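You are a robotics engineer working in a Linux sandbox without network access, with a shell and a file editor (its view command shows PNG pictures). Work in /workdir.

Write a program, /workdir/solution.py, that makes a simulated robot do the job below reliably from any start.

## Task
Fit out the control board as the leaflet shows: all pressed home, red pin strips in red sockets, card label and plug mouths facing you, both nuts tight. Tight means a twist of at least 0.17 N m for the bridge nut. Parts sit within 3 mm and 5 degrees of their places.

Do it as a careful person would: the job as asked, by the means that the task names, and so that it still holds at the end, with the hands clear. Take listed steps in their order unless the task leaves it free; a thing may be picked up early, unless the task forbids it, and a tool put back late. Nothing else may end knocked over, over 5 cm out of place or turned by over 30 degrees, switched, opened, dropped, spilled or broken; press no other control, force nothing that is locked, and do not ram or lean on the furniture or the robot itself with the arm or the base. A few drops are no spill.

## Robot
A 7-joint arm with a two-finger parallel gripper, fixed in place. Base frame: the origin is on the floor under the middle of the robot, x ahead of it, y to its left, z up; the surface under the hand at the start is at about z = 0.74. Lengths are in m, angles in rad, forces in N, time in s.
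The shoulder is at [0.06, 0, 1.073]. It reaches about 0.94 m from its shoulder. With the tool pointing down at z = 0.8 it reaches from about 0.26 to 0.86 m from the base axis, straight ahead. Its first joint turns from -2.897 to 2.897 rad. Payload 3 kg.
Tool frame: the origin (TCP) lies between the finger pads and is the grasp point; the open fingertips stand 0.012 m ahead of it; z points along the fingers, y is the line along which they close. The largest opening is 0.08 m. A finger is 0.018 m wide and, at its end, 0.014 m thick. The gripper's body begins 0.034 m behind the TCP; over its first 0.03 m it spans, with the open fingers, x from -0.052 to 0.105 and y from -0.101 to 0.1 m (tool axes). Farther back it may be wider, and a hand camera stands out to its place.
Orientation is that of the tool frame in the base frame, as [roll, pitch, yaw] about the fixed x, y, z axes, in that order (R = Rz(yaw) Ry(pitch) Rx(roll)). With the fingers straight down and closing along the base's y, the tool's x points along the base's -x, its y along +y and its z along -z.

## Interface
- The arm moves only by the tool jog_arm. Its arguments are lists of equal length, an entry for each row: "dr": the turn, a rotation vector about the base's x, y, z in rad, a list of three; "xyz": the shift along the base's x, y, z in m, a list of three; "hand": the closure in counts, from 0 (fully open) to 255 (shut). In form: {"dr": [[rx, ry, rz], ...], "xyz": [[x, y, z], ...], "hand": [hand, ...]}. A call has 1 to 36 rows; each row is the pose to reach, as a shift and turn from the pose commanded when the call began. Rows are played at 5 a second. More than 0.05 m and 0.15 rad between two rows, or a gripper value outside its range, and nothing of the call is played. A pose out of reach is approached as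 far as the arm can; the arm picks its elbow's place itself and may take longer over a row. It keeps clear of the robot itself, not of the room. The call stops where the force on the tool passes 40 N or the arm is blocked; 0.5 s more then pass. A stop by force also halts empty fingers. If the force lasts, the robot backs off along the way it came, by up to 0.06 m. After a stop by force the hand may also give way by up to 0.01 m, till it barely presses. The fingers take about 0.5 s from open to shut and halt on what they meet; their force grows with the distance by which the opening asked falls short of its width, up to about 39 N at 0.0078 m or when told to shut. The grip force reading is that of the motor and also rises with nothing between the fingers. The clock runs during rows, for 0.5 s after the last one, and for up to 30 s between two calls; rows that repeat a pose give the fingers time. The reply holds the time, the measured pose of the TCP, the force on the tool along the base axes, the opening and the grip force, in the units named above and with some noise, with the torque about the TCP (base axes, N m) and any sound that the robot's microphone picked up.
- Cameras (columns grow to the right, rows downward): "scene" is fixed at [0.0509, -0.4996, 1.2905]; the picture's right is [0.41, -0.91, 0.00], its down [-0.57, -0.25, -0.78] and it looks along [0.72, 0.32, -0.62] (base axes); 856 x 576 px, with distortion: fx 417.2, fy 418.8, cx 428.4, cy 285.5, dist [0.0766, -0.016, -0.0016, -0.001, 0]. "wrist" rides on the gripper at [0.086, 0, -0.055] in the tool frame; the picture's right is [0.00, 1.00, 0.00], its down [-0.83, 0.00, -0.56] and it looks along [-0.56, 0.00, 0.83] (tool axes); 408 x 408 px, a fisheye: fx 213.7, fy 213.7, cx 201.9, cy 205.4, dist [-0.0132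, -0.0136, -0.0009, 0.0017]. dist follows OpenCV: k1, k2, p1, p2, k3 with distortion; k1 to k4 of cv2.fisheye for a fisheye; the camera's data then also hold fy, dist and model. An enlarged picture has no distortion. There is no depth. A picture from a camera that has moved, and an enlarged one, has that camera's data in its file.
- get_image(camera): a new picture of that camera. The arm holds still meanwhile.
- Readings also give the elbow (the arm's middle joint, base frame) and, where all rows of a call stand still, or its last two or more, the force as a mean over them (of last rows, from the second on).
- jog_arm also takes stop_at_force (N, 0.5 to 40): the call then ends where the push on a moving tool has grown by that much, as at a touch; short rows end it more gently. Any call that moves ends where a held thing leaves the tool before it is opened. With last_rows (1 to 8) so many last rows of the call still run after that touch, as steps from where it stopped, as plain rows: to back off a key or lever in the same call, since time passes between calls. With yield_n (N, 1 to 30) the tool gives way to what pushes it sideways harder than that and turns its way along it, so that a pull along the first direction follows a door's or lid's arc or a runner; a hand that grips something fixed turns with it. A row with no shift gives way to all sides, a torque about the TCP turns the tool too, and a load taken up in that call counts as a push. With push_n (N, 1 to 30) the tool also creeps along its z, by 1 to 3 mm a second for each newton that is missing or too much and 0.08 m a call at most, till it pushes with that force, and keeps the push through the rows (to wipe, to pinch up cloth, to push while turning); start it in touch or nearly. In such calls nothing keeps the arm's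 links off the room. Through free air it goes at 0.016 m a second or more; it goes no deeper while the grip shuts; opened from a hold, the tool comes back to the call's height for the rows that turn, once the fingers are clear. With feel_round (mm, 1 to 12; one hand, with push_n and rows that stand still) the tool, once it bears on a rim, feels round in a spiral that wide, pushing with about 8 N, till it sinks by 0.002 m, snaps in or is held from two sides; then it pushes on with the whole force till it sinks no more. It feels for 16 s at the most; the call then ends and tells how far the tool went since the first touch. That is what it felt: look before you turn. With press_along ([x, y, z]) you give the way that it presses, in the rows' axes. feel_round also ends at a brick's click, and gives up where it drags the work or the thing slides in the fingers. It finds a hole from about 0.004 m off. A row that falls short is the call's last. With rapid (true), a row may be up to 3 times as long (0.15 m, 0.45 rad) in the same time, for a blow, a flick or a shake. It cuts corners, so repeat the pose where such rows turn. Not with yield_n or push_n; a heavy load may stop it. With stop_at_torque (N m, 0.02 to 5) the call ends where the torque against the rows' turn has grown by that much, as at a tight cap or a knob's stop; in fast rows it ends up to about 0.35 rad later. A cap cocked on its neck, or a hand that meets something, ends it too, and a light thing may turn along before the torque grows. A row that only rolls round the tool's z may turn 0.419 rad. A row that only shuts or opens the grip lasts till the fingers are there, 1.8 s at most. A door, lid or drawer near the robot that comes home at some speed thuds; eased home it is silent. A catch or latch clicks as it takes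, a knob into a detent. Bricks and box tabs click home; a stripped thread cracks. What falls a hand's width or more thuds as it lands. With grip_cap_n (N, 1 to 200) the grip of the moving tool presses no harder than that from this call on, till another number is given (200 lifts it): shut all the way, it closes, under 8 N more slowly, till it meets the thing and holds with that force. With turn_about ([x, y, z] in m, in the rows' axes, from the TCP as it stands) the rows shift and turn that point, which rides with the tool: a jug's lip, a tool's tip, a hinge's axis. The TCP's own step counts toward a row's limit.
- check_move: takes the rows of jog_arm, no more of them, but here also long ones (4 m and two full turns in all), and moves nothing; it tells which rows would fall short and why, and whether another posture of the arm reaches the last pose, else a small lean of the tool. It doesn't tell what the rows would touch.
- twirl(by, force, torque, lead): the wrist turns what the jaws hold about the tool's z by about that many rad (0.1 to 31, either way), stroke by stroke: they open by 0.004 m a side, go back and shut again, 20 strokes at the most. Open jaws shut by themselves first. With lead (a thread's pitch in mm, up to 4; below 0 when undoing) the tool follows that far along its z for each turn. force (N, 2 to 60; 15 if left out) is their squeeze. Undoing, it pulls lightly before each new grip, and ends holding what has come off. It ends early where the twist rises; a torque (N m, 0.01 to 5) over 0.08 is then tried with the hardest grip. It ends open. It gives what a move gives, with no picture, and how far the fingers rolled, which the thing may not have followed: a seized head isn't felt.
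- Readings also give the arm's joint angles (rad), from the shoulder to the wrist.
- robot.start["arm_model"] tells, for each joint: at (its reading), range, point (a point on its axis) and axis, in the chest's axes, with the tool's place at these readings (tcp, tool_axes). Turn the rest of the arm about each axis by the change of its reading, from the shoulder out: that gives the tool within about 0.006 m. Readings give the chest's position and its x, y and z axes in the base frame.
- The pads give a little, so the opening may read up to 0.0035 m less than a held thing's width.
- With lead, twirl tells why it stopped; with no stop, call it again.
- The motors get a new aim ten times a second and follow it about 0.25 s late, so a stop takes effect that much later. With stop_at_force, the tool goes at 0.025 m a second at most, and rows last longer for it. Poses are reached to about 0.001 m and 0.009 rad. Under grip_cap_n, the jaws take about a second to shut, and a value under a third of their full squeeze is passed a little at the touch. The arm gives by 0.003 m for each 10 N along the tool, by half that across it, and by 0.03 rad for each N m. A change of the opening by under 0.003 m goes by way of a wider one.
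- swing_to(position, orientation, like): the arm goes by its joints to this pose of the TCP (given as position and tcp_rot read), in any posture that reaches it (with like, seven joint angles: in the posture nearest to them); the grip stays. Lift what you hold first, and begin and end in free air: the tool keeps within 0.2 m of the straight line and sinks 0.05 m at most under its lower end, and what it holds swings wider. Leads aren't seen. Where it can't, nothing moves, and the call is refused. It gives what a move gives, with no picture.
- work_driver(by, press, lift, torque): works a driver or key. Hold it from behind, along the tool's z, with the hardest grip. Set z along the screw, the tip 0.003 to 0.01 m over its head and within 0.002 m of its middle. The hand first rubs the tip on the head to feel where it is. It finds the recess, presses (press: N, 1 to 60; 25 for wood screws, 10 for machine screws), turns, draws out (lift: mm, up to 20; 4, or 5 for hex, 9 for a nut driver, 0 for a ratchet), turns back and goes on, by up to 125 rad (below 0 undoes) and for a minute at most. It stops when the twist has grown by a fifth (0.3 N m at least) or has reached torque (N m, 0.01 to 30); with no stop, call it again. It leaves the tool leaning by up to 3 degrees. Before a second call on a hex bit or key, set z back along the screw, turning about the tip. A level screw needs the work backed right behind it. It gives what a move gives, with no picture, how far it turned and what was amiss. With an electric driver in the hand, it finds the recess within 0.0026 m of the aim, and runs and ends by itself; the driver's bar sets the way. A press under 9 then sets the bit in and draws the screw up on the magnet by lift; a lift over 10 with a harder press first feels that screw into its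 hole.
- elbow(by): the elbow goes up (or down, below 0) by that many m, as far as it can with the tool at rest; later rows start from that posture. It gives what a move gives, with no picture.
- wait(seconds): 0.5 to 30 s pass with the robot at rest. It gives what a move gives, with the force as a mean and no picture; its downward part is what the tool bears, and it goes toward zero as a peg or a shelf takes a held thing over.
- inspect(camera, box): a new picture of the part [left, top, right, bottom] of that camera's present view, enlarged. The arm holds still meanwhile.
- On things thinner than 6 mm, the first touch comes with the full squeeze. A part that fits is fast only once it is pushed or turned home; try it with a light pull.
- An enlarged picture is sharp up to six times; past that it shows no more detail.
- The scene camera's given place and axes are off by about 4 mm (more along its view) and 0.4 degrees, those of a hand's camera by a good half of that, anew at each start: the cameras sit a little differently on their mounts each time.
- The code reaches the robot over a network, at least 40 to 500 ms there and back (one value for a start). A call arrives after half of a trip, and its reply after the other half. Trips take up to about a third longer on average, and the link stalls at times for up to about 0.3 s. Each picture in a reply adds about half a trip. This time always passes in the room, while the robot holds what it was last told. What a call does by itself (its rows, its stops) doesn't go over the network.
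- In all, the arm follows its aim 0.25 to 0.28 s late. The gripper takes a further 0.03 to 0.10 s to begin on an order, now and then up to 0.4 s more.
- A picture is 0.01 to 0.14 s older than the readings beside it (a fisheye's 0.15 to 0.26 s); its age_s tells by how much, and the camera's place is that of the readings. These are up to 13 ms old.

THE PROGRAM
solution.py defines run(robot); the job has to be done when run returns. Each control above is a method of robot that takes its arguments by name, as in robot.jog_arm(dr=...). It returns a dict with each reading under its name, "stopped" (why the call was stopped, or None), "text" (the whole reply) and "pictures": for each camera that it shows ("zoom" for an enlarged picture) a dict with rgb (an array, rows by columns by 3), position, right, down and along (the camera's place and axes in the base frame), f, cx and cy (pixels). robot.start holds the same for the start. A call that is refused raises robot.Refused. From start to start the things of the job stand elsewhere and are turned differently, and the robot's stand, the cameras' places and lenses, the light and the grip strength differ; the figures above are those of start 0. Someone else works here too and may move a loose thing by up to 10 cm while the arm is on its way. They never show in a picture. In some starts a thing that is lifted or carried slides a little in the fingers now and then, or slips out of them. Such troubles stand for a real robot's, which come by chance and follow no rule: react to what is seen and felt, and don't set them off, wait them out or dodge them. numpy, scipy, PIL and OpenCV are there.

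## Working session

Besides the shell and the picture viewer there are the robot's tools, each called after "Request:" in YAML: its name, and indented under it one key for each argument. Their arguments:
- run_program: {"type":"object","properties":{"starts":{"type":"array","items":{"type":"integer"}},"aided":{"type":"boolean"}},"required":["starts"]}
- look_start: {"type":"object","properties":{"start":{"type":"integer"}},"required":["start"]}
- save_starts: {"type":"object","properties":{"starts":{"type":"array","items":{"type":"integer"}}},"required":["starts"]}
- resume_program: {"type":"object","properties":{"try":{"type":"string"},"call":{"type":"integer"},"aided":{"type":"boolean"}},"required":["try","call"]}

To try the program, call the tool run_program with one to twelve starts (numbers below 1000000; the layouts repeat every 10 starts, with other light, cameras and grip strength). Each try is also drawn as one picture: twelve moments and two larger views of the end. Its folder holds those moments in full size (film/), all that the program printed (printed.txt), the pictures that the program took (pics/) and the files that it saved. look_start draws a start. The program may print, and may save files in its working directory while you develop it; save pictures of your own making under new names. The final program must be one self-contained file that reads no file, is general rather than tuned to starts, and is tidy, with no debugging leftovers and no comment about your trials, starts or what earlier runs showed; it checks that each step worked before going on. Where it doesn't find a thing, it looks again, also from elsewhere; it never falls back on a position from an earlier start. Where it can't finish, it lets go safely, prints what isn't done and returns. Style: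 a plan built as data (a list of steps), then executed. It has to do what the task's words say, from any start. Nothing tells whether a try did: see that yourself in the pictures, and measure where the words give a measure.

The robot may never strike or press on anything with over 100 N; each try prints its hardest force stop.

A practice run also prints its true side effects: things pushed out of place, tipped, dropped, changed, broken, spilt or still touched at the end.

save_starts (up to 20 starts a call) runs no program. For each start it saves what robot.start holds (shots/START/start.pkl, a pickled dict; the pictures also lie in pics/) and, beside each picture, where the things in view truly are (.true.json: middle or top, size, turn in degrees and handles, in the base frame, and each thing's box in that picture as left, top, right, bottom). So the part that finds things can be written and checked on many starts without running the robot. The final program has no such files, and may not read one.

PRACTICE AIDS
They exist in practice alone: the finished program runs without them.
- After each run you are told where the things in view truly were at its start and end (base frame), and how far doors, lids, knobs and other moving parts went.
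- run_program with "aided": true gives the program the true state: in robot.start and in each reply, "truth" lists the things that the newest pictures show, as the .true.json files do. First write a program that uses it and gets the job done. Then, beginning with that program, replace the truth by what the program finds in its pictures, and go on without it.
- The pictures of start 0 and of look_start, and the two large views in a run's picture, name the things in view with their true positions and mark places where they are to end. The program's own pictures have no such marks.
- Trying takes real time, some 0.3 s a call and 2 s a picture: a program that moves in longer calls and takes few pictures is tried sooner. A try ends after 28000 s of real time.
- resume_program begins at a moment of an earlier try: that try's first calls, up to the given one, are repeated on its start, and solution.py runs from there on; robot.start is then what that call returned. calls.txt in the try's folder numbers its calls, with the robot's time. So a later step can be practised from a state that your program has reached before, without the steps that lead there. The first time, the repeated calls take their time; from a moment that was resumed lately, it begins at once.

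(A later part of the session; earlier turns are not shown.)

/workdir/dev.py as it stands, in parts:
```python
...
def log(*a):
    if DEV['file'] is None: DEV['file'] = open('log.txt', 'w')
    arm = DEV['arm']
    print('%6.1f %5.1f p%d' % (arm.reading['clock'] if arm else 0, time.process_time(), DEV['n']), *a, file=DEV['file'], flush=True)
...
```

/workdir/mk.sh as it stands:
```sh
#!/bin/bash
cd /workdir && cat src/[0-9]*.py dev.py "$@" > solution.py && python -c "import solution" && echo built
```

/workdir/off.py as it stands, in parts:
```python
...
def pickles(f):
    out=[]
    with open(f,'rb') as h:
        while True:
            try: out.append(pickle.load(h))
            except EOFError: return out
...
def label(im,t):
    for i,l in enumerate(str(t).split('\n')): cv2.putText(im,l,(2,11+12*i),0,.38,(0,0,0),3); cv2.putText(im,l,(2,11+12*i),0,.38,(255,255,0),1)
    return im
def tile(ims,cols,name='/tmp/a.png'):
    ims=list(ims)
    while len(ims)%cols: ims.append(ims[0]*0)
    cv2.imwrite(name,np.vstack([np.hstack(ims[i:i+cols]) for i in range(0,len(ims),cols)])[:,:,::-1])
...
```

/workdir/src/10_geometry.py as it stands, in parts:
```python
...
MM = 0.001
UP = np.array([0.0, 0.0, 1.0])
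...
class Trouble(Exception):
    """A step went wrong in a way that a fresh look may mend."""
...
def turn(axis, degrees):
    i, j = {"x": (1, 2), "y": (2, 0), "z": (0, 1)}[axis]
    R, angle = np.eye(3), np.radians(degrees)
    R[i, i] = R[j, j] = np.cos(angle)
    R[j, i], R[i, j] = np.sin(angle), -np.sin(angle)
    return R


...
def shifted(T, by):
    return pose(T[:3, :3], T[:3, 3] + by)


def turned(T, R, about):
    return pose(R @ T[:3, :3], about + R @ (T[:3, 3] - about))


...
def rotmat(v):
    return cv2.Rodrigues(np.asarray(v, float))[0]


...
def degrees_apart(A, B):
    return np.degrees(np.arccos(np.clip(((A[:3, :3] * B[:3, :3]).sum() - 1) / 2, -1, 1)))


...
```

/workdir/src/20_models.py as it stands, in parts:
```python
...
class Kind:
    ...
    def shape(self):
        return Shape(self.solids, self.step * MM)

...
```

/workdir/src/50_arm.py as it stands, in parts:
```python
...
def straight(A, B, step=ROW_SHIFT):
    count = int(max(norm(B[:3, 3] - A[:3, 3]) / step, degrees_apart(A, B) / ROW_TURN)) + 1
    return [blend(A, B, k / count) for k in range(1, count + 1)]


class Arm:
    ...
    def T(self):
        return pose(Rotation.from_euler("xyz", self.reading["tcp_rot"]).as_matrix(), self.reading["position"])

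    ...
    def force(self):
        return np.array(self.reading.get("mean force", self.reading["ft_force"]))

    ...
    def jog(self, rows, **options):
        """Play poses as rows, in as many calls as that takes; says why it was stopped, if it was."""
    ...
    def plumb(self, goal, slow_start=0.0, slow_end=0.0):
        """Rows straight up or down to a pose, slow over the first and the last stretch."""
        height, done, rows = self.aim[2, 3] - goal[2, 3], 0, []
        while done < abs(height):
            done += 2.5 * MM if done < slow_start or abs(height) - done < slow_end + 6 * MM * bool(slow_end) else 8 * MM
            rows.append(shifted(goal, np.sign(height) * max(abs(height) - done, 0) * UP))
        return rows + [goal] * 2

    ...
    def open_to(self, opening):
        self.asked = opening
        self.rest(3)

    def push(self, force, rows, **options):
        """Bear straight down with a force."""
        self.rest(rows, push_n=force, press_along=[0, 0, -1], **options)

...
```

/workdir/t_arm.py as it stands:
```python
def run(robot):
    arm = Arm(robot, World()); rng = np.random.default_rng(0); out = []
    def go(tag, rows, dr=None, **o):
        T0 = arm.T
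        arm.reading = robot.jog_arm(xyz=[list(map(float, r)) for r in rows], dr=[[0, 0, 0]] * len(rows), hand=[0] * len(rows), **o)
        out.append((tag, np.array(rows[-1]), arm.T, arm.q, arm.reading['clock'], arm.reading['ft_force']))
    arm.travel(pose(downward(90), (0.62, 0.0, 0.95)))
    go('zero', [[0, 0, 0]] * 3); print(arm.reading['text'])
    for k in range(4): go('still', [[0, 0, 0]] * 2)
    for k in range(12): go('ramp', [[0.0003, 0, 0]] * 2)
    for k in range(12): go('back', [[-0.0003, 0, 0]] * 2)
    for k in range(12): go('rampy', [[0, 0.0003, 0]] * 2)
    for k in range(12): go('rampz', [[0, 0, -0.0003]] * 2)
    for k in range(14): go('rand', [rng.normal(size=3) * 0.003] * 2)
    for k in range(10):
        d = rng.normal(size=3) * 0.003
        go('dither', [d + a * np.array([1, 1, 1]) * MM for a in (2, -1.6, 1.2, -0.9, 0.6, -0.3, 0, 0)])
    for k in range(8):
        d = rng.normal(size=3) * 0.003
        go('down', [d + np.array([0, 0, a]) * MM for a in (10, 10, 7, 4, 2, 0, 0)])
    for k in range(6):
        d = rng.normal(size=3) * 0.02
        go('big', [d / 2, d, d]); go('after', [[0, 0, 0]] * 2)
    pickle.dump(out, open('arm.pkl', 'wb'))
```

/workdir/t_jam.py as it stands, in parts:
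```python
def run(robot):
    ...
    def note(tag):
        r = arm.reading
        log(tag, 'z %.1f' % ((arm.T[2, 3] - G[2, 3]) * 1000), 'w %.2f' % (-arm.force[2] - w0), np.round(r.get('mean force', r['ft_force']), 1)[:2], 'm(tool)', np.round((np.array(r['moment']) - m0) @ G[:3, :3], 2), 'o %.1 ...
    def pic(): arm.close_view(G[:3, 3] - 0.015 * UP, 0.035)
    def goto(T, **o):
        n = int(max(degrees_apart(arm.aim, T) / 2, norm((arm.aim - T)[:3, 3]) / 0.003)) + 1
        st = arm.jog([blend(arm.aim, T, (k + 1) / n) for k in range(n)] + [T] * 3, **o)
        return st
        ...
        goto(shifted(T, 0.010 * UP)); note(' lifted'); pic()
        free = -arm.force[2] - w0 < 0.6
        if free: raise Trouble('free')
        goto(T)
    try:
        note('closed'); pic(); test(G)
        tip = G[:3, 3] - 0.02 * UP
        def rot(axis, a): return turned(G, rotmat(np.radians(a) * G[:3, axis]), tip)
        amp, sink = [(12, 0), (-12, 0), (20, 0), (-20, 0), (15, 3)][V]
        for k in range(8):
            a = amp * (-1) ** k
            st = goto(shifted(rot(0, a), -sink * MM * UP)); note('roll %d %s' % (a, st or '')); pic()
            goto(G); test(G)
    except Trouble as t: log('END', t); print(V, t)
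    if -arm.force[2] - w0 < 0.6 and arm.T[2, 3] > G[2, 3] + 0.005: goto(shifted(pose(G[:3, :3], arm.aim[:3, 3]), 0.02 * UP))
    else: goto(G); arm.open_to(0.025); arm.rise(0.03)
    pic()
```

```bash
cd /workdir && for s in 3 13 23 33 43; do echo "== $s"; cut -c14-120 runs/025_start$s/log.txt | grep -v swing | head -20; done
```

```text
== 3
p0 closed z -0.9 w -0.03 [0.2 0.4] m(tool) [ 0.07 -0.04  0.02] o 11.6
p1  lifted z 9.5 w 2.66 [-0.2  0.4] m(tool) [ 0.14 -0.05  0.03] o 11.6
p2 roll 12  z 0.1 w 0.10 [0.2 0.4] m(tool) [-0.47 -0.03  0.09] o 11.7
p3  lifted z 9.5 w 2.55 [-0.2  0. ] m(tool) [ 0.16 -0.03  0.02] o 11.5
p4 roll -12  z 2.2 w -4.10 [ 0.2 -0.6] m(tool) [ 0.31 -0.01  0.06] o 11.6
p5  lifted z 9.5 w 1.71 [-0.1  0.2] m(tool) [ 0.05 -0.07 -0.04] o 11.6
p6 roll 12  z 0.6 w -3.04 [-0.1 -0.9] m(tool) [-0.09  0.02 -0.03] o 11.5
p7  lifted z 9.6 w 1.38 [ 0.3 -0.1] m(tool) [ 0.   -0.06 -0.03] o 11.5
p8 roll -12  z 4.0 w -5.43 [-0.8  1. ] m(tool) [ 0.04 -0.02  0.02] o 11.5
p9  lifted z 9.3 w 1.86 [-0.1  0.4] m(tool) [ 0.   -0.06 -0.03] o 11.5
p10 roll 12  z 1.7 w -2.75 [-0.4 -0.3] m(tool) [-0.01 -0.01 -0.03] o 11.5
p11  lifted z 10.2 w 0.20 [-0.2 -0.3] m(tool) [ 0.01  0.01 -0.07] o 11.5
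p12 END free
== 13
p0 closed z 0.2 w 0.30 [0.2 0.8] m(tool) [ 0.03 -0.01  0.03] o 11.4
p1  lifted z 10.7 w 2.45 [-0.1  0.3] m(tool) [ 0.22 -0.06  0.08] o 11.4
p2 roll -12  z 1.4 w -2.32 [-0.7 -0.2] m(tool) [ 0.37 -0.02  0.04] o 11.8
p3  lifted z 10.1 w 2.01 [-0.1 -0.1] m(tool) [ 0.08 -0.02  0.  ] o 11.2
p4 roll 12  z 0.6 w -0.83 [0.  0.4] m(tool) [-0.28  0.01 -0.03] o 11.6
p5  lifted z 9.4 w 2.58 [-0.2  0.1] m(tool) [ 0.19 -0.03  0.05] o 11.2
p6 roll -12  z 1.0 w -4.48 [-1.6  0.8] m(tool) [0.4  0.03 0.  ] o 12.3
p7  lifted z 8.9 w 2.03 [-0.2  0.2] m(tool) [ 0.15 -0.05  0.05] o 11.3
p8 roll 12  z 0.2 w -0.66 [-0.7 -0.5] m(tool) [-0.33  0.02 -0.05] o 11.8
p9  lifted z 9.2 w 2.28 [-0. -0.] m(tool) [ 0.17 -0.06 -0.01] o 11.0
p10 roll -12  z 1.0 w -3.02 [-0.6  1.5] m(tool) [ 0.4  -0.02  0.07] o 12.2
p11  lifted z 8.8 w 2.35 [-0.1 -0.2] m(tool) [0.1  0.01 0.  ] o 11.0
p12 roll 12  z 0.2 w -2.64 [-0.9 -0.4] m(tool) [-0.32  0.03 -0.07] o 12.0
p13  lifted z 9.1 w 2.69 [-0.3 -0.1] m(tool) [ 0.14 -0.03  0.02] o 11.2
p14 roll -12  z 0.7 w -5.69 [-1.9  1.1] m(tool) [0.4  0.02 0.06] o 12.3
p15  lifted z 8.7 w 2.34 [-0.  0.] m(tool) [ 0.09 -0.02  0.  ] o 11.0
p16 roll 12  z -0.1 w -2.61 [ 0.2 -0.7] m(tool) [-0.33 -0.03 -0.11] o 11.7
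p17  lifted z 8.2 w 2.32 [-0.   0.1] m(tool) [ 0.15 -0.06  0.03] o 11.1
== 23
p0 closed z -0.4 w -0.30 [-0.  -0.1] m(tool) [-0.01 -0.04 -0.01] o 11.7
p1  lifted z 9.8 w 2.17 [-0.2  0.4] m(tool) [ 0.16 -0.03  0.01] o 11.7
p2 roll 20  z 0.4 w -1.82 [ 0.6 -0.1] m(tool) [-0.22 -0.03 -0.07] o 13.8
p3  lifted z 9.8 w 2.32 [0.3 0.1] m(tool) [ 0.16 -0.08 -0.01] o 11.5
p4 roll -20  z 1.8 w -7.10 [-1.8  2. ] m(tool) [0.32 0.03 0.03] o 13.6
p5  lifted z 9.0 w 1.96 [-0.3 -0.1] m(tool) [0.03 0.02 0.01] o 11.5
p6 roll 20  z 0.5 w -4.37 [ 0.6 -1.1] m(tool) [-0.28 -0.01 -0.07] o 13.3
p7  lifted z 9.2 w 2.12 [-0.2 -0.2] m(tool) [ 0.17 -0.05 -0.03] o 11.3
p8 roll -20  z 1.8 w -6.60 [-1.5  1.9] m(tool) [0.31 0.   0.  ] o 13.5
p9  lifted z 9.3 w 1.45 [-0.4 -0.1] m(tool) [ 0.01 -0.06 -0.04] o 11.4
p10 roll 20  z 0.8 w -4.65 [-1.3 -0.5] m(tool) [-0.34  0.04 -0.06] o 13.1
p11  lifted z 8.9 w 2.16 [-0.   0.2] m(tool) [ 0.12 -0.03 -0.01] o 11.6
p12 roll -20  z 1.9 w -5.44 [-1.6  1. ] m(tool) [ 0.28 -0.03  0.02] o 13.5
p13  lifted z 9.3 w 1.63 [-0.3  0. ] m(tool) [-0.01 -0.03 -0.01] o 11.3
p14 roll 20  z 0.9 w -4.72 [-0.4 -0.7] m(tool) [-0.34  0.04 -0.11] o 13.4
p15  lifted z 9.5 w 1.99 [-0.2  0.1] m(tool) [ 0.18 -0.08  0.  ] o 11.1
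p16 roll -20  z 1.8 w -5.64 [-2.   0.4] m(tool) [0.33 0.   0.01] o 13.8
p17  lifted z 9.5 w 1.57 [-0.  -0.2] m(tool) [ 0.02 -0.05  0.  ] o 11.2
== 33
p0 closed z 0.5 w -0.49 [0.1 0.4] m(tool) [ 0.06 -0.    0.05] o 11.3
p1  lifted z 9.0 w 2.07 [-0.1  0.3] m(tool) [ 0.2  -0.02  0.06] o 11.3
p2 roll -20  z 2.1 w -4.41 [-1.1  0.7] m(tool) [0.32 0.03 0.08] o 13.5
p3  lifted z 9.9 w 1.49 [0.3 0.3] m(tool) [ 0.16 -0.01  0.06] o 11.3
p4 roll 20  z 0.3 w -3.95 [ 0.6 -0.4] m(tool) [-0.27  0.06 -0.01] o 13.0
p5  lifted z 9.9 w 1.59 [-0.2  0.1] m(tool) [ 0.21 -0.    0.03] o 11.1
p6 roll -20  z 1.8 w -7.80 [-1.8  1.4] m(tool) [0.39 0.08 0.04] o 13.2
p7  lifted z 9.2 w 1.20 [-0.   0.3] m(tool) [0.07 0.03 0.  ] o 11.1
p8 roll 20  z 0.9 w -4.56 [-0.4 -0.3] m(tool) [-0.29  0.03  0.06] o 12.8
p9  lifted z 9.1 w 2.09 [-0.1  0.2] m(tool) [0.2  0.03 0.03] o 11.5
p10 roll -20  z 1.9 w -5.40 [-1.   0.3] m(tool) [0.38 0.05 0.07] o 13.5
p11  lifted z 9.3 w 1.27 [0.1 0. ] m(tool) [ 0.07 -0.01  0.01] o 10.9
p12 roll 20  z 1.0 w -4.88 [0.1 0. ] m(tool) [-0.4   0.02 -0.1 ] o 12.7
p13  lifted z 9.4 w 1.70 [-0.1  0.1] m(tool) [ 0.19  0.   -0.01] o 11.4
p14 roll -20  z 2.0 w -5.88 [-1.1  1. ] m(tool) [0.39 0.05 0.09] o 13.3
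p15  lifted z 9.5 w 1.44 [ 0.1 -0.2] m(tool) [ 0.07 -0.03 -0.01] o 11.1
p16 roll 20  z 1.0 w -3.42 [-0.  -0.6] m(tool) [-0.26  0.02 -0.1 ] o 12.9
p17  lifted z 9.3 w 1.73 [0.  0.1] m(tool) [ 0.21 -0.01  0.02] o 11.1
== 43
p0 closed z -0.4 w -0.52 [0.2 0.3] m(tool) [ 0.02 -0.06  0.07] o 11.5
p1  lifted z 9.9 w 2.45 [-0.2  0.7] m(tool) [ 0.16 -0.08  0.08] o 11.4
p2 roll 15  z -0.7 w -4.37 [-0.1  0.3] m(tool) [-0.53  0.02  0.16] o 11.8
p3  lifted z 9.7 w 2.16 [-0.1  0.1] m(tool) [ 0.09 -0.03  0.  ] o 11.6
p4 roll -15  z 3.6 w -11.24 [-2.1  0.4] m(tool) [0.23 0.05 0.16] o 11.5
p5  lifted z 9.6 w 1.54 [-0.1 -0.2] m(tool) [ 0.   -0.03 -0.01] o 11.5
p6 roll 15  z 1.6 w -8.56 [ 0.1 -1. ] m(tool) [-0.03  0.05 -0.1 ] o 10.9
p7  lifted z 9.4 w 1.89 [-0.5 -0.1] m(tool) [-0.01 -0.01 -0.02] o 10.9
p8 roll -15  z 5.0 w -13.37 [-4.2 -0.2] m(tool) [-0.01  0.1   0.06] o 10.9
p9  lifted z 9.4 w 1.56 [-0.2  0. ] m(tool) [-0.01 -0.03 -0.03] o 10.9
p10 roll 15  z 2.2 w -7.77 [0.9 0.7] m(tool) [0.03 0.01 0.1 ] o 10.9
p11  lifted z 10.4 w 1.26 [-0.7  0. ] m(tool) [-0.01 -0.02 -0.01] o 10.9
p12 roll -15  z 5.5 w -13.38 [-3.6 -0.7] m(tool) [-0.    0.15  0.07] o 10.9
p13  lifted z 9.8 w 1.73 [ 0.2 -0.2] m(tool) [ 0.   -0.03 -0.05] o 10.9
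p14 roll 15  z 2.0 w -8.88 [-1.4 -0.5] m(tool) [0.02 0.08 0.12] o 10.9
p15  lifted z 10.2 w 1.71 [-0.5 -0.2] m(tool) [-0.01 -0.02 -0.02] o 10.9
p16 roll -15  z 5.4 w -13.76 [-3.  -2.1] m(tool) [0.01 0.16 0.08] o 10.9
p17  lifted z 9.2 w 1.79 [-0.3  0.2] m(tool) [-0.03 -0.02  0.02] o 10.9
```

```bash
cd /workdir && cat > /tmp/v.py <<'E'
exec(open('/workdir/off.py').read())
ims=[]
for s,idx in ((3,[1,3,5,7,9,10]),(43,[1,3,4,7,16,18])):
    raw=pickles(f'/workdir/runs/025_start{s}/views.pkl')
    for i in idx:
        d=raw[min(i,len(raw)-1)]; im=cv2.imdecode(d['png'],1); h=im.shape[0]; im=im[int(.15*h):int(.75*h),int(.2*h):int(.8*h)]
        im=(255*(im/255.)**.55).astype(np.uint8)
        ims.append(label(cv2.resize(im,(270,270),interpolation=cv2.INTER_CUBIC)[::-1,::-1].copy(),f'{s}:{i}'))
tile(ims,6)
E
python /tmp/v.py; python -c "import mujoco" 2>&1 | tail -1
```

```text
(no output)
```

View /tmp/a.png

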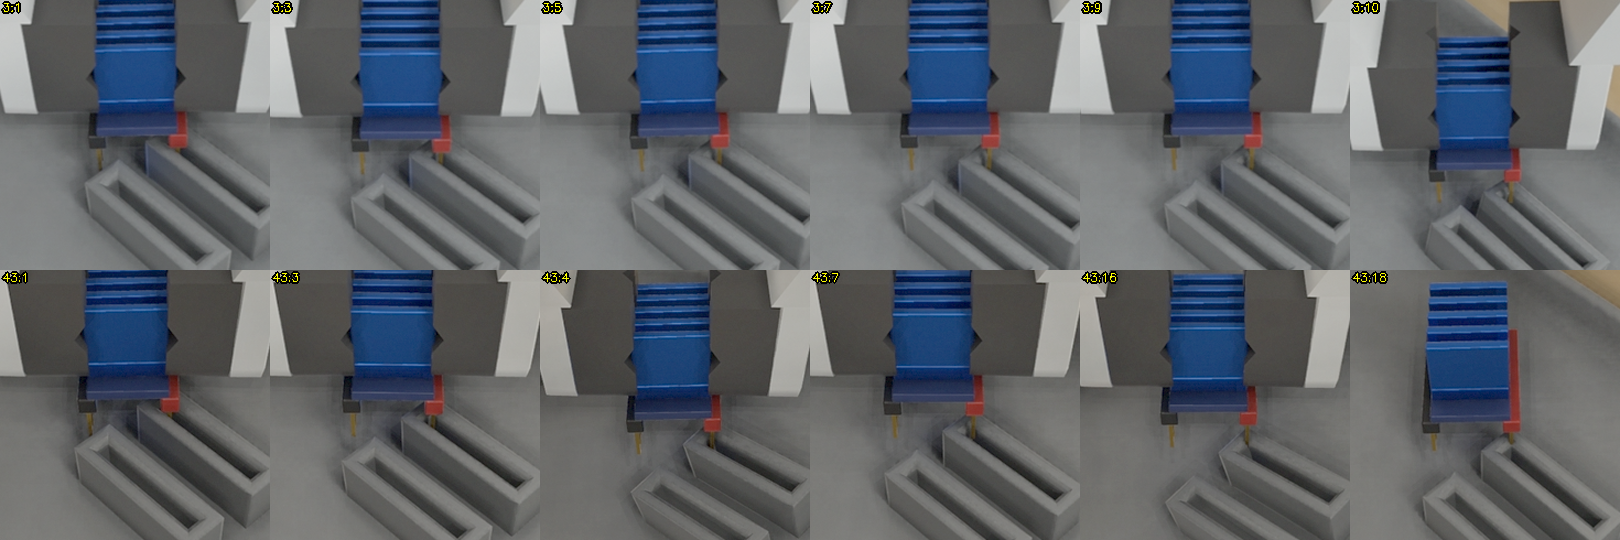

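```bash
cd /workdir && python - <<'E'
s=open('t_jam.py').read()
a=s.index("        amp, sink ="); b=s.index("    except Trouble as t:")
s=s[:a]+'''        arm.open_to(arm.opening + 2 * MM); arm.push(4, 8); arm.open_to(0); note('regrip'); G = arm.T; tip = G[:3, 3] - 0.02 * UP
        for k in range(8):
            lift, amp, tw = [(6, 14, 0), (10, 14, 0), (6, 20, 0), (10, 14, 10 * (k > 1)), (4 + 2 * k, 12 + 2 * k, 0)][V]
            poses = [shifted(turned(G, rotmat(np.radians(a * G[:3, 0] + t * UP)), tip), lift * MM * UP) for a, t in ((0, 0), (amp, 0), (0, tw), (-amp, 0), (0, -tw))] + [shifted(G, 0.012 * UP)]
            rows = sum((straight(A, B, 4 * MM) for A, B in zip([arm.aim] + poses, poses)), [])
            st = arm.jog(rows + [poses[-1]] * 3); note('round %d %s' % (k, st or '')); pic()
            if -arm.force[2] - w0 < 0.6: raise Trouble('free')
'''+s[b:]
open('t_jam.py','w').write(s)
E
./mk.sh t_jam.py
```

```text
built
```

Request:
run_program:
  starts: [3,13,23,33,43]

```text
start 3: the program ran to its end; ended at 69 s after 34 calls; force stops 0; side effects: none; picture: runs/026_start3/film.png
truly, at the start (base frame, m): control board middle [0.669, -0.003, 0.77], turned -86.0 degrees; fan bridge middle [0.518, 0.321, 0.758], turned -28.0 degrees; blue stepper driver middle [0.555, 0.147, 0.751], turned 0.0 degrees; blue stepper driver middle [0.737, 0.301, 0.758], turned -132.0 degrees; blue stepper driver middle [0.784, 0.09, 0.751], turned -14.0 degrees; blue stepper driver middle [0.675, 0.459, 0.751], turned 69.0 degrees; gold stepper driver middle [0.555, -0.01, 0.751], turned -131.0 degrees; gold stepper driver middle [0.558, 0.107, 0.751], turned 117.0 degrees; red fuse middle [0.624, -0.208, 0.746], turned 70.0 degrees;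 blue fuse middle [0.451, -0.244, 0.742], turned 139.0 degrees; terminal plug middle [0.768, -0.228, 0.755], turned -75.0 degrees; terminal plug middle [0.504, -0.305, 0.751], turned -27.0 degrees; terminal plug middle [0.622, -0.249, 0.755], turned 33.0 degrees; plug-in relay middle [0.403, -0.327, 0.755], turned -146.0 degrees; radio module middle [0.633, -0.475, 0.748], turned 4.0 degrees; memory card middle [0.582, -0.317, 0.76], turned -90.0 degrees
truly, at the end (base frame, m): control board middle [0.669, -0.003, 0.77], turned -86.0 degrees; fan bridge middle [0.501, 0.303, 0.757], turned -28.0 degrees; blue stepper driver middle [0.557, 0.136, 0.751], turned 3.0 degrees; blue stepper driver middle [0.739, 0.3, 0.761], turned -132.0 degrees; blue stepper driver middle [0.784, 0.09, 0.751], turned -14.0 degrees; blue stepper driver middle [0.675, 0.459, 0.751], turned 69.0 degrees; gold stepper driver middle [0.555, -0.01, 0.751], turned -131.0 degrees; gold stepper driver middle [0.558, 0.107, 0.751], turned 117.0 degrees; blue fuse middle [0.451, -0.244, 0.742], turned 139.0 degrees; terminal plug middle [0.504, -0.305, 0.751], turned -27.0 degrees; plug-in relay middle [0.403, -0.327, 0.755], turned -146.0 degrees; bridge nut middle [0.507, -0.051, 0.746], turned 17.0 degrees; bridge nut middle [0.388, -0.193, 0.746], turned -5.0 degrees; control board parts tray middle [0.652, 0.276, 0.747], turned -87.0 degrees; control board leaflet middle [0.913, -0.022, 0.873], turned -90.0 degrees
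/workdir/runs/026_start3 0

start 13: the program ran to its end; ended at 55 s after 26 calls; force stops 0; side effects: board driver1 is still touched; picture: runs/026_start13/film.png
truly, at the start (base frame, m): control board middle [0.669, -0.003, 0.77], turned -86.0 degrees; fan bridge middle [0.518, 0.321, 0.758], turned -28.0 degrees; blue stepper driver middle [0.555, 0.147, 0.751], turned 0.0 degrees; blue stepper driver middle [0.737, 0.301, 0.758], turned -132.0 degrees; blue stepper driver middle [0.784, 0.09, 0.751], turned -14.0 degrees; blue stepper driver middle [0.675, 0.459, 0.751], turned 69.0 degrees; gold stepper driver middle [0.555, -0.01, 0.751], turned -131.0 degrees; gold stepper driver middle [0.558, 0.107, 0.751], turned 117.0 degrees; red fuse middle [0.624, -0.208, 0.746], turned 70.0 degrees; blue fuse middle [0.451, -0.244, 0.742], turned 139.0 degrees; terminal plug middle [0.768, -0.228, 0.755], turned -75.0 degrees; terminal plug middle [0.504, -0.305, 0.751], turned -27.0 degrees; terminal plug middle [0.622, -0.249, 0.755], turned 33.0 degrees; plug-in relay middle [0.403, -0.327, 0.755], turned -146.0 degrees; radio module middle [0.633, -0.475, 0.748], turned 4.0 degrees; memory card middle [0.582, -0.317, 0.76], turned -90.0 degrees
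truly, at the end (base frame, m): control board middle [0.669, -0.003, 0.77], turned -86.0 degrees; fan bridge middle [0.508, 0.31, 0.758], turned -27.0 degrees; blue stepper driver middle [0.555, 0.143, 0.751], turned 2.0 degrees; blue stepper driver middle [0.739, 0.301, 0.779], turned -132.0 degrees; blue stepper driver middle [0.784, 0.09, 0.751], turned -14.0 degrees; blue stepper driver middle [0.675, 0.459, 0.751], turned 69.0 degrees; gold stepper driver middle [0.555, -0.01, 0.751], turned -131.0 degrees; gold stepper driver middle [0.558, 0.107, 0.751], turned 117.0 degrees; blue fuse middle [0.451, -0.244, 0.742], turned 139.0 degrees; terminal plug middle [0.504, -0.305, 0.751], turned -27.0 degrees; plug-in relay middle [0.403, -0.327, 0.755], turned -146.0 degrees; bridge nut middle [0.507, -0.051, 0.746], turned 17.0 degrees; bridge nut middle [0.388, -0.193, 0.746], turned -5.0 degrees; control board parts tray middle [0.653, 0.279, 0.759], turned -88.0 degrees; control board leaflet middle [0.913, -0.022, 0.873], turned -90.0 degrees
/workdir/runs/026_start13 1
1 free

start 23: the program ran to its end; ended at 73 s after 34 calls; force stops 0; side effects: none; picture: runs/026_start23/film.png
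truly, at the start (base frame, m): control board middle [0.669, -0.003, 0.77], turned -86.0 degrees; fan bridge middle [0.518, 0.321, 0.758], turned -28.0 degrees; blue stepper driver middle [0.555, 0.147, 0.751], turned 0.0 degrees; blue stepper driver middle [0.737, 0.301, 0.758], turned -132.0 degrees; blue stepper driver middle [0.784, 0.09, 0.751], turned -14.0 degrees; blue stepper driver middle [0.675, 0.459, 0.751], turned 69.0 degrees; gold stepper driver middle [0.555, -0.01, 0.751], turned -131.0 degrees; gold stepper driver middle [0.558, 0.107, 0.751], turned 117.0 degrees; red fuse middle [0.624, -0.208, 0.746], turned 70.0 degrees; blue fuse middle [0.451, -0.244, 0.742], turned 139.0 degrees; yellow fuse middle [0.822, -0.304, 0.742], turned -47.0 degrees; terminal plug middle [0.768, -0.228, 0.755], turned -75.0 degrees; terminal plug middle [0.504, -0.305, 0.751], turned -27.0 degrees; terminal plug middle [0.622, -0.249, 0.755], turned 33.0 degrees; plug-in relay middle [0.403, -0.327, 0.755], turned -146.0 degrees; radio module middle [0.633, -0.475, 0.748], turned 4.0 degrees
truly, at the end (base frame, m): control board middle [0.669, -0.003, 0.77], turned -86.0 degrees; fan bridge middle [0.506, 0.308, 0.757], turned -28.0 degrees; blue stepper driver middle [0.556, 0.139, 0.751], turned 2.0 degrees; blue stepper driver middle [0.738, 0.3, 0.757], turned -132.0 degrees; blue stepper driver middle [0.784, 0.09, 0.751], turned -14.0 degrees; blue stepper driver middle [0.675, 0.459, 0.751], turned 69.0 degrees; gold stepper driver middle [0.555, -0.01, 0.751], turned -131.0 degrees; gold stepper driver middle [0.558, 0.107, 0.751], turned 117.0 degrees; red fuse middle [0.624, -0.208, 0.746], turned 70.0 degrees; blue fuse middle [0.451, -0.244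, 0.742], turned 139.0 degrees; yellow fuse middle [0.822, -0.304, 0.742], turned -47.0 degrees; terminal plug middle [0.768, -0.228, 0.755], turned -75.0 degrees; terminal plug middle [0.504, -0.305, 0.751], turned -27.0 degrees; terminal plug middle [0.622, -0.249, 0.755], turned 33.0 degrees; plug-in relay middle [0.403, -0.327, 0.755], turned -146.0 degrees; radio module middle [0.633, -0.475, 0.748], turned 4.0 degrees
/workdir/runs/026_start23 2

start 33: the program ran to its end; ended at 42 s after 22 calls; force stops 0; side effects: none; picture: runs/026_start33/film.png
truly, at the start (base frame, m): control board middle [0.669, -0.002, 0.77], turned -86.0 degrees; fan bridge middle [0.518, 0.321, 0.758], turned -28.0 degrees; blue stepper driver middle [0.555, 0.147, 0.751], turned 0.0 degrees; blue stepper driver middle [0.737, 0.302, 0.758], turned -132.0 degrees; blue stepper driver middle [0.784, 0.09, 0.751], turned -14.0 degrees; blue stepper driver middle [0.675, 0.459, 0.751], turned 69.0 degrees; gold stepper driver middle [0.555, -0.01, 0.751], turned -131.0 degrees; gold stepper driver middle [0.558, 0.107, 0.751], turned 117.0 degrees; red fuse middle [0.624, -0.207, 0.746], turned 70.0 degrees; blue fuse middle [0.451, -0.243, 0.742], turned 139.0 degrees; yellow fuse middle [0.822, -0.304, 0.742], turned -47.0 degrees; terminal plug middle [0.768, -0.228, 0.755], turned -75.0 degrees; terminal plug middle [0.504, -0.305, 0.751], turned -27.0 degrees; terminal plug middle [0.622, -0.249, 0.755], turned 33.0 degrees; plug-in relay middle [0.404, -0.327, 0.755], turned -146.0 degrees; radio module middle [0.633, -0.475, 0.748], turned 4.0 degrees
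truly, at the end (base frame, m): control board middle [0.669, -0.002, 0.77], turned -86.0 degrees; fan bridge middle [0.495, 0.29, 0.756], turned -38.0 degrees; blue stepper driver middle [0.569, 0.117, 0.751], turned 10.0 degrees; blue stepper driver middle [0.738, 0.304, 0.758], turned -125.0 degrees; blue stepper driver middle [0.784, 0.09, 0.751], turned -14.0 degrees; blue stepper driver middle [0.675, 0.459, 0.751], turned 69.0 degrees; gold stepper driver middle [0.555, -0.01, 0.751], turned -131.0 degrees; gold stepper driver middle [0.56, 0.098, 0.751], turned 88.0 degrees; red fuse middle [0.624, -0.207, 0.746], turned 70.0 degrees; blue fuse middle [0.451, -0.243, 0.742], turned 139.0 degrees; yellow fuse middle [0.822, -0.304, 0.742], turned -47.0 degrees; terminal plug middle [0.768, -0.228, 0.755], turned -75.0 degrees; terminal plug middle [0.504, -0.305, 0.751], turned -27.0 degrees; terminal plug middle [0.622, -0.249, 0.755], turned 33.0 degrees; plug-in relay middle [0.404, -0.327, 0.755], turned -146.0 degrees; radio module middle [0.633, -0.475, 0.748], turned 4.0 degrees
/workdir/runs/026_start33 3
3 free

start 43: the program ran to its end; ended at 53 s after 24 calls; force stops 0; side effects: none; picture: runs/026_start43/film.png
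truly, at the start (base frame, m): control board middle [0.669, -0.002, 0.77], turned -86.0 degrees; fan bridge middle [0.518, 0.321, 0.758], turned -28.0 degrees; blue stepper driver middle [0.555, 0.147, 0.751], turned 0.0 degrees; blue stepper driver middle [0.737, 0.302, 0.758], turned -132.0 degrees; blue stepper driver middle [0.784, 0.09, 0.751], turned -14.0 degrees; blue stepper driver middle [0.675, 0.459, 0.751], turned 69.0 degrees; gold stepper driver middle [0.555, -0.01, 0.751], turned -131.0 degrees; gold stepper driver middle [0.558, 0.107, 0.751], turned 117.0 degrees; red fuse middle [0.624, -0.207, 0.746], turned 70.0 degrees; blue fuse middle [0.451, -0.243, 0.742], turned 139.0 degrees; terminal plug middle [0.768, -0.228, 0.755], turned -75.0 degrees; terminal plug middle [0.504, -0.305, 0.751], turned -27.0 degrees; terminal plug middle [0.622, -0.249, 0.755], turned 33.0 degrees; plug-in relay middle [0.404, -0.327, 0.755], turned -146.0 degrees; radio module middle [0.633, -0.475, 0.748], turned 4.0 degrees; memory card middle [0.582, -0.317, 0.76], turned -90.0 degrees
truly, at the end (base frame, m): control board middle [0.669, -0.002, 0.77], turned -86.0 degrees; fan bridge middle [0.501, 0.308, 0.757], turned -27.0 degrees; blue stepper driver middle [0.556, 0.139, 0.751], turned 2.0 degrees; blue stepper driver middle [0.734, 0.307, 0.759], turned -130.0 degrees; blue stepper driver middle [0.784, 0.09, 0.751], turned -14.0 degrees; blue stepper driver middle [0.675, 0.459, 0.751], turned 69.0 degrees; gold stepper driver middle [0.555, -0.01, 0.751], turned -131.0 degrees; gold stepper driver middle [0.558, 0.107, 0.751], turned 117.0 degrees; red fuse middle [0.624, -0.207, 0.746], turned 70.0 degrees; blue fuse middle [0.451, -0.243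, 0.742], turned 139.0 degrees; terminal plug middle [0.768, -0.228, 0.755], turned -75.0 degrees; terminal plug middle [0.504, -0.305, 0.751], turned -27.0 degrees; terminal plug middle [0.622, -0.249, 0.755], turned 33.0 degrees; plug-in relay middle [0.404, -0.327, 0.755], turned -146.0 degrees; radio module middle [0.633, -0.475, 0.748], turned 4.0 degrees; memory card middle [0.582, -0.317, 0.76], turned -90.0 degrees
/workdir/runs/026_start43 4
4 free
```

```bash
cd /workdir && for s in 3 13 23 33 43; do echo "== $s"; cut -c14-120 runs/026_start$s/log.txt | grep -v swing | head -20; done
```

```text
== 3
p0 closed z -1.2 w 0.09 [0.2 0.5] m(tool) [ 0.08 -0.02  0.04] o 11.5
p1  lifted z 9.8 w 2.69 [-0.4  0.2] m(tool) [ 0.14 -0.05  0.03] o 11.5
p2 regrip z -0.9 w -3.27 [0.6 0.5] m(tool) [ 0.12 -0.07  0.02] o 11.7
p2 round 0  z 9.0 w 2.21 [-0.1 -0.4] m(tool) [ 0.1  -0.05 -0.04] o 11.6
p3 round 1  z 9.2 w 2.13 [-0.5  0. ] m(tool) [ 0.02 -0.02 -0.02] o 10.8
p4 round 2  z 9.9 w 2.22 [-0.5 -0.5] m(tool) [ 0.02 -0.02 -0.03] o 10.8
p5 round 3  z 9.2 w 1.85 [0.3 0.1] m(tool) [ 0.05 -0.05 -0.02] o 10.8
p6 round 4  z 9.5 w 1.84 [-0.4 -0.1] m(tool) [ 0.04 -0.03 -0.06] o 10.8
p7 round 5  z 8.4 w 1.94 [0.  0.2] m(tool) [-0.02 -0.01  0.01] o 10.7
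p8 round 6  z 8.2 w 1.73 [-0.1 -0.2] m(tool) [ 0.02 -0.08 -0.06] o 10.7
p9 round 7  z 10.3 w 1.95 [-0.1 -0.3] m(tool) [-0.   -0.09 -0.04] o 10.7
== 13
p0 closed z 0.5 w 0.33 [0.7 0.5] m(tool) [ 0.01 -0.01  0.  ] o 11.4
p1  lifted z 10.4 w 2.39 [0.1 0.4] m(tool) [ 0.2  -0.06  0.07] o 11.4
p2 regrip z -0.8 w -3.72 [ 0.3 -0.1] m(tool) [0.1  0.01 0.02] o 11.6
p2 round 0  z 8.7 w 2.24 [0. 0.] m(tool) [ 0.12 -0.03 -0.02] o 11.2
p3 round 1  z 8.2 w 1.77 [-0.2 -0.3] m(tool) [-0.01 -0.04  0.  ] o 11.2
p4 round 2  z 8.6 w 1.72 [ 0.2 -0. ] m(tool) [-0.03 -0.06 -0.01] o 11.2
p5 round 3  z 9.1 w 1.68 [0. 0.] m(tool) [-0.03 -0.04  0.04] o 10.7
p6 round 4  z 8.3 w 0.13 [ 0.1 -0.4] m(tool) [ 0.02 -0.03  0.04] o 10.8
p7 END free
== 23
p0 closed z 0.6 w -0.46 [0.2 0.4] m(tool) [ 0.01 -0.01  0.02] o 11.1
p1  lifted z 9.4 w 2.14 [-0.3  0.4] m(tool) [ 0.14 -0.07  0.01] o 11.1
p2 regrip z -0.9 w -3.03 [0.3 0.7] m(tool) [ 0.12 -0.03  0.03] o 11.9
p2 round 0  z 9.0 w 1.72 [0.1 0.3] m(tool) [ 0.04 -0.05 -0.01] o 11.3
p3 round 1  z 12.3 w 1.88 [-0.   0.3] m(tool) [ 0.03 -0.03 -0.06] o 10.9
p4 round 2  z 11.7 w 1.60 [0.  0.1] m(tool) [-0.06 -0.03 -0.05] o 10.9
p5 round 3  z 11.9 w 1.44 [-0.7 -0. ] m(tool) [-0.04 -0.02 -0.02] o 10.9
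p6 round 4  z 11.6 w 1.28 [-0.1 -0.3] m(tool) [-0.03 -0.05 -0.05] o 10.9
p7 round 5  z 11.7 w 1.79 [-0.2 -0. ] m(tool) [-0.01 -0.02  0.  ] o 10.9
p8 round 6  z 11.9 w 1.59 [-0.6 -0.2] m(tool) [-0.01 -0.06 -0.07] o 10.9
p9 round 7  z 11.6 w 1.60 [-0.2  0. ] m(tool) [-0.02  0.01 -0.01] o 10.9
== 33
p0 closed z 0.6 w -0.65 [-0.3  0.6] m(tool) [0.04 0.   0.06] o 11.3
p1  lifted z 10.0 w 2.08 [-0.1  0.1] m(tool) [ 0.2  -0.    0.04] o 11.3
p2 regrip z -1.1 w -3.77 [0.3 1. ] m(tool) [ 0.09 -0.03  0.06] o 11.5
p2 round 0  z 9.7 w 1.22 [0.2 0. ] m(tool) [ 0.06  0.02 -0.  ] o 11.2
p3 round 1  z 12.6 w 1.38 [-0.1 -0.3] m(tool) [ 0.04 -0.03 -0.01] o 11.3
p4 round 2  z 12.0 w 1.43 [-0.   0.3] m(tool) [ 0.07 -0.05  0.06] o 10.8
p5 round 3 stopped in row 13: the held thing left the tool; the commanded pose is now the measured one z 13
p6 END free
== 43
p0 closed z -0.3 w -0.30 [0.3 0.6] m(tool) [ 0.06 -0.01  0.04] o 11.5
p1  lifted z 9.6 w 2.08 [-0.  0.] m(tool) [ 0.17 -0.03  0.06] o 11.5
p2 regrip z -1.0 w -3.94 [0.5 0.7] m(tool) [0.1  0.05 0.03] o 11.6
p2 round 0  z 9.4 w 1.67 [-0.2 -0. ] m(tool) [ 0.12  0.01 -0.02] o 11.5
p3 round 1  z 12.5 w 1.64 [-0.  -0.1] m(tool) [0.06 0.01 0.02] o 11.0
p4 round 2  z 11.9 w 1.92 [0.1 0. ] m(tool) [ 0.05  0.02 -0.06] o 11.0
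p5 round 3  z 11.8 w 1.57 [ 0.2 -0.1] m(tool) [-0.04 -0.03  0.  ] o 10.6
p6 round 4 stopped in row 12: the held thing left the tool; the commanded pose is now the measured one z 14
p7 END free
```

```bash
cd /workdir && cat > /tmp/v.py <<'E'
exec(open('/workdir/off.py').read())
ims=[]
for s,idx in ((3,[1,2,3,5,9,10]),(13,[1,2,3,5,6,7]),(23,[1,2,3,5,9,10])):
    raw=pickles(f'/workdir/runs/026_start{s}/views.pkl')
    for i in idx:
        d=raw[min(i,len(raw)-1)]; im=cv2.imdecode(d['png'],1); h=im.shape[0]; im=im[int(.15*h):int(.75*h),int(.2*h):int(.8*h)]
        im=(255*(im/255.)**.55).astype(np.uint8)
        ims.append(label(cv2.resize(im,(250,250),interpolation=cv2.INTER_CUBIC)[::-1,::-1].copy(),f'{s}:{i}'))
tile(ims,6)
E
python /tmp/v.py
```

```text
(no output)
```

View /tmp/a.png

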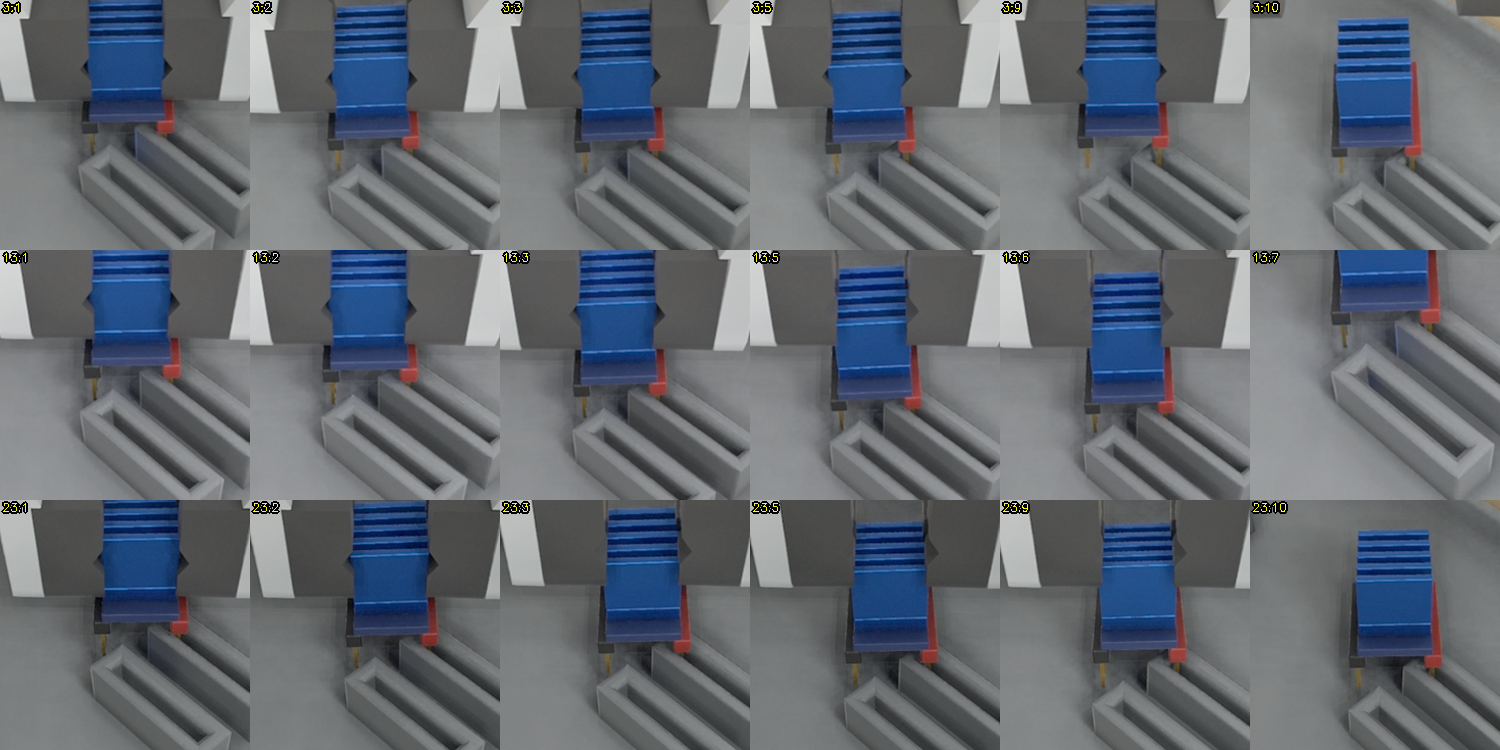

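```bash
cd /workdir && python - <<'E'
s=open('t_jam.py').read()
a=s.index("        arm.open_to(arm.opening + 2 * MM)"); b=s.index("    except Trouble as t:")
s=s[:a]+'''        G0 = G
        for k in range(6):
            arm.open_to(arm.opening + 2 * MM); arm.push(4, 8); arm.open_to(0); G = shifted(G0, (arm.T[2, 3] - G0[2, 3]) * UP); tip = G[:3, 3] - 0.02 * UP
            amp = 20 if V == 2 else min(14 + 4 * k, 21)
            turns = [(0, amp), (0, -amp)] + ([(1, 20), (1, -20)] if V == 4 else [])
            poses = sum(([turned(G, rotmat(np.radians(a) * G[:3, ax]), tip), G] for ax, a in turns), [])
            rows = sum((straight(A, B, 2 * MM) + [B] for A, B in zip([arm.aim] + poses, poses)), [])
            o = dict(push_n=(4, 0, 8, 0, 4)[V], press_along=[0, 0, -1]) if V in (0, 2, 4) else {}
            st = ''
            for part in (rows[:len(rows) // 2], rows[len(rows) // 2:]) if V == 4 else (rows,): st = arm.jog(part, **o)
            if V == 3 and k > 0:
                for a in (30, -30):
                    st2 = goto(turned(shifted(G, 2 * MM * UP), turn('z', a), tip), stop_at_torque=0.12); log('  twist', a, '%.0f' % degrees_apart(arm.T, G), str(st2)[:40]); goto(shifted(G, 2 * MM * UP))
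            dz = (G - G0)[2, 3] * 1000
            goto(shifted(G, 0.014 * UP)); note('round %d dz %.1f %s' % (k, dz, st or '')); pic()
            if -arm.force[2] - w0 < 0.6: raise Trouble('free')
            arm.jog(arm.plumb(G, slow_end=0.02), stop_at_force=4)
'''+s[b:]
open('t_jam.py','w').write(s)
E
./mk.sh t_jam.py
```

```text
built
```

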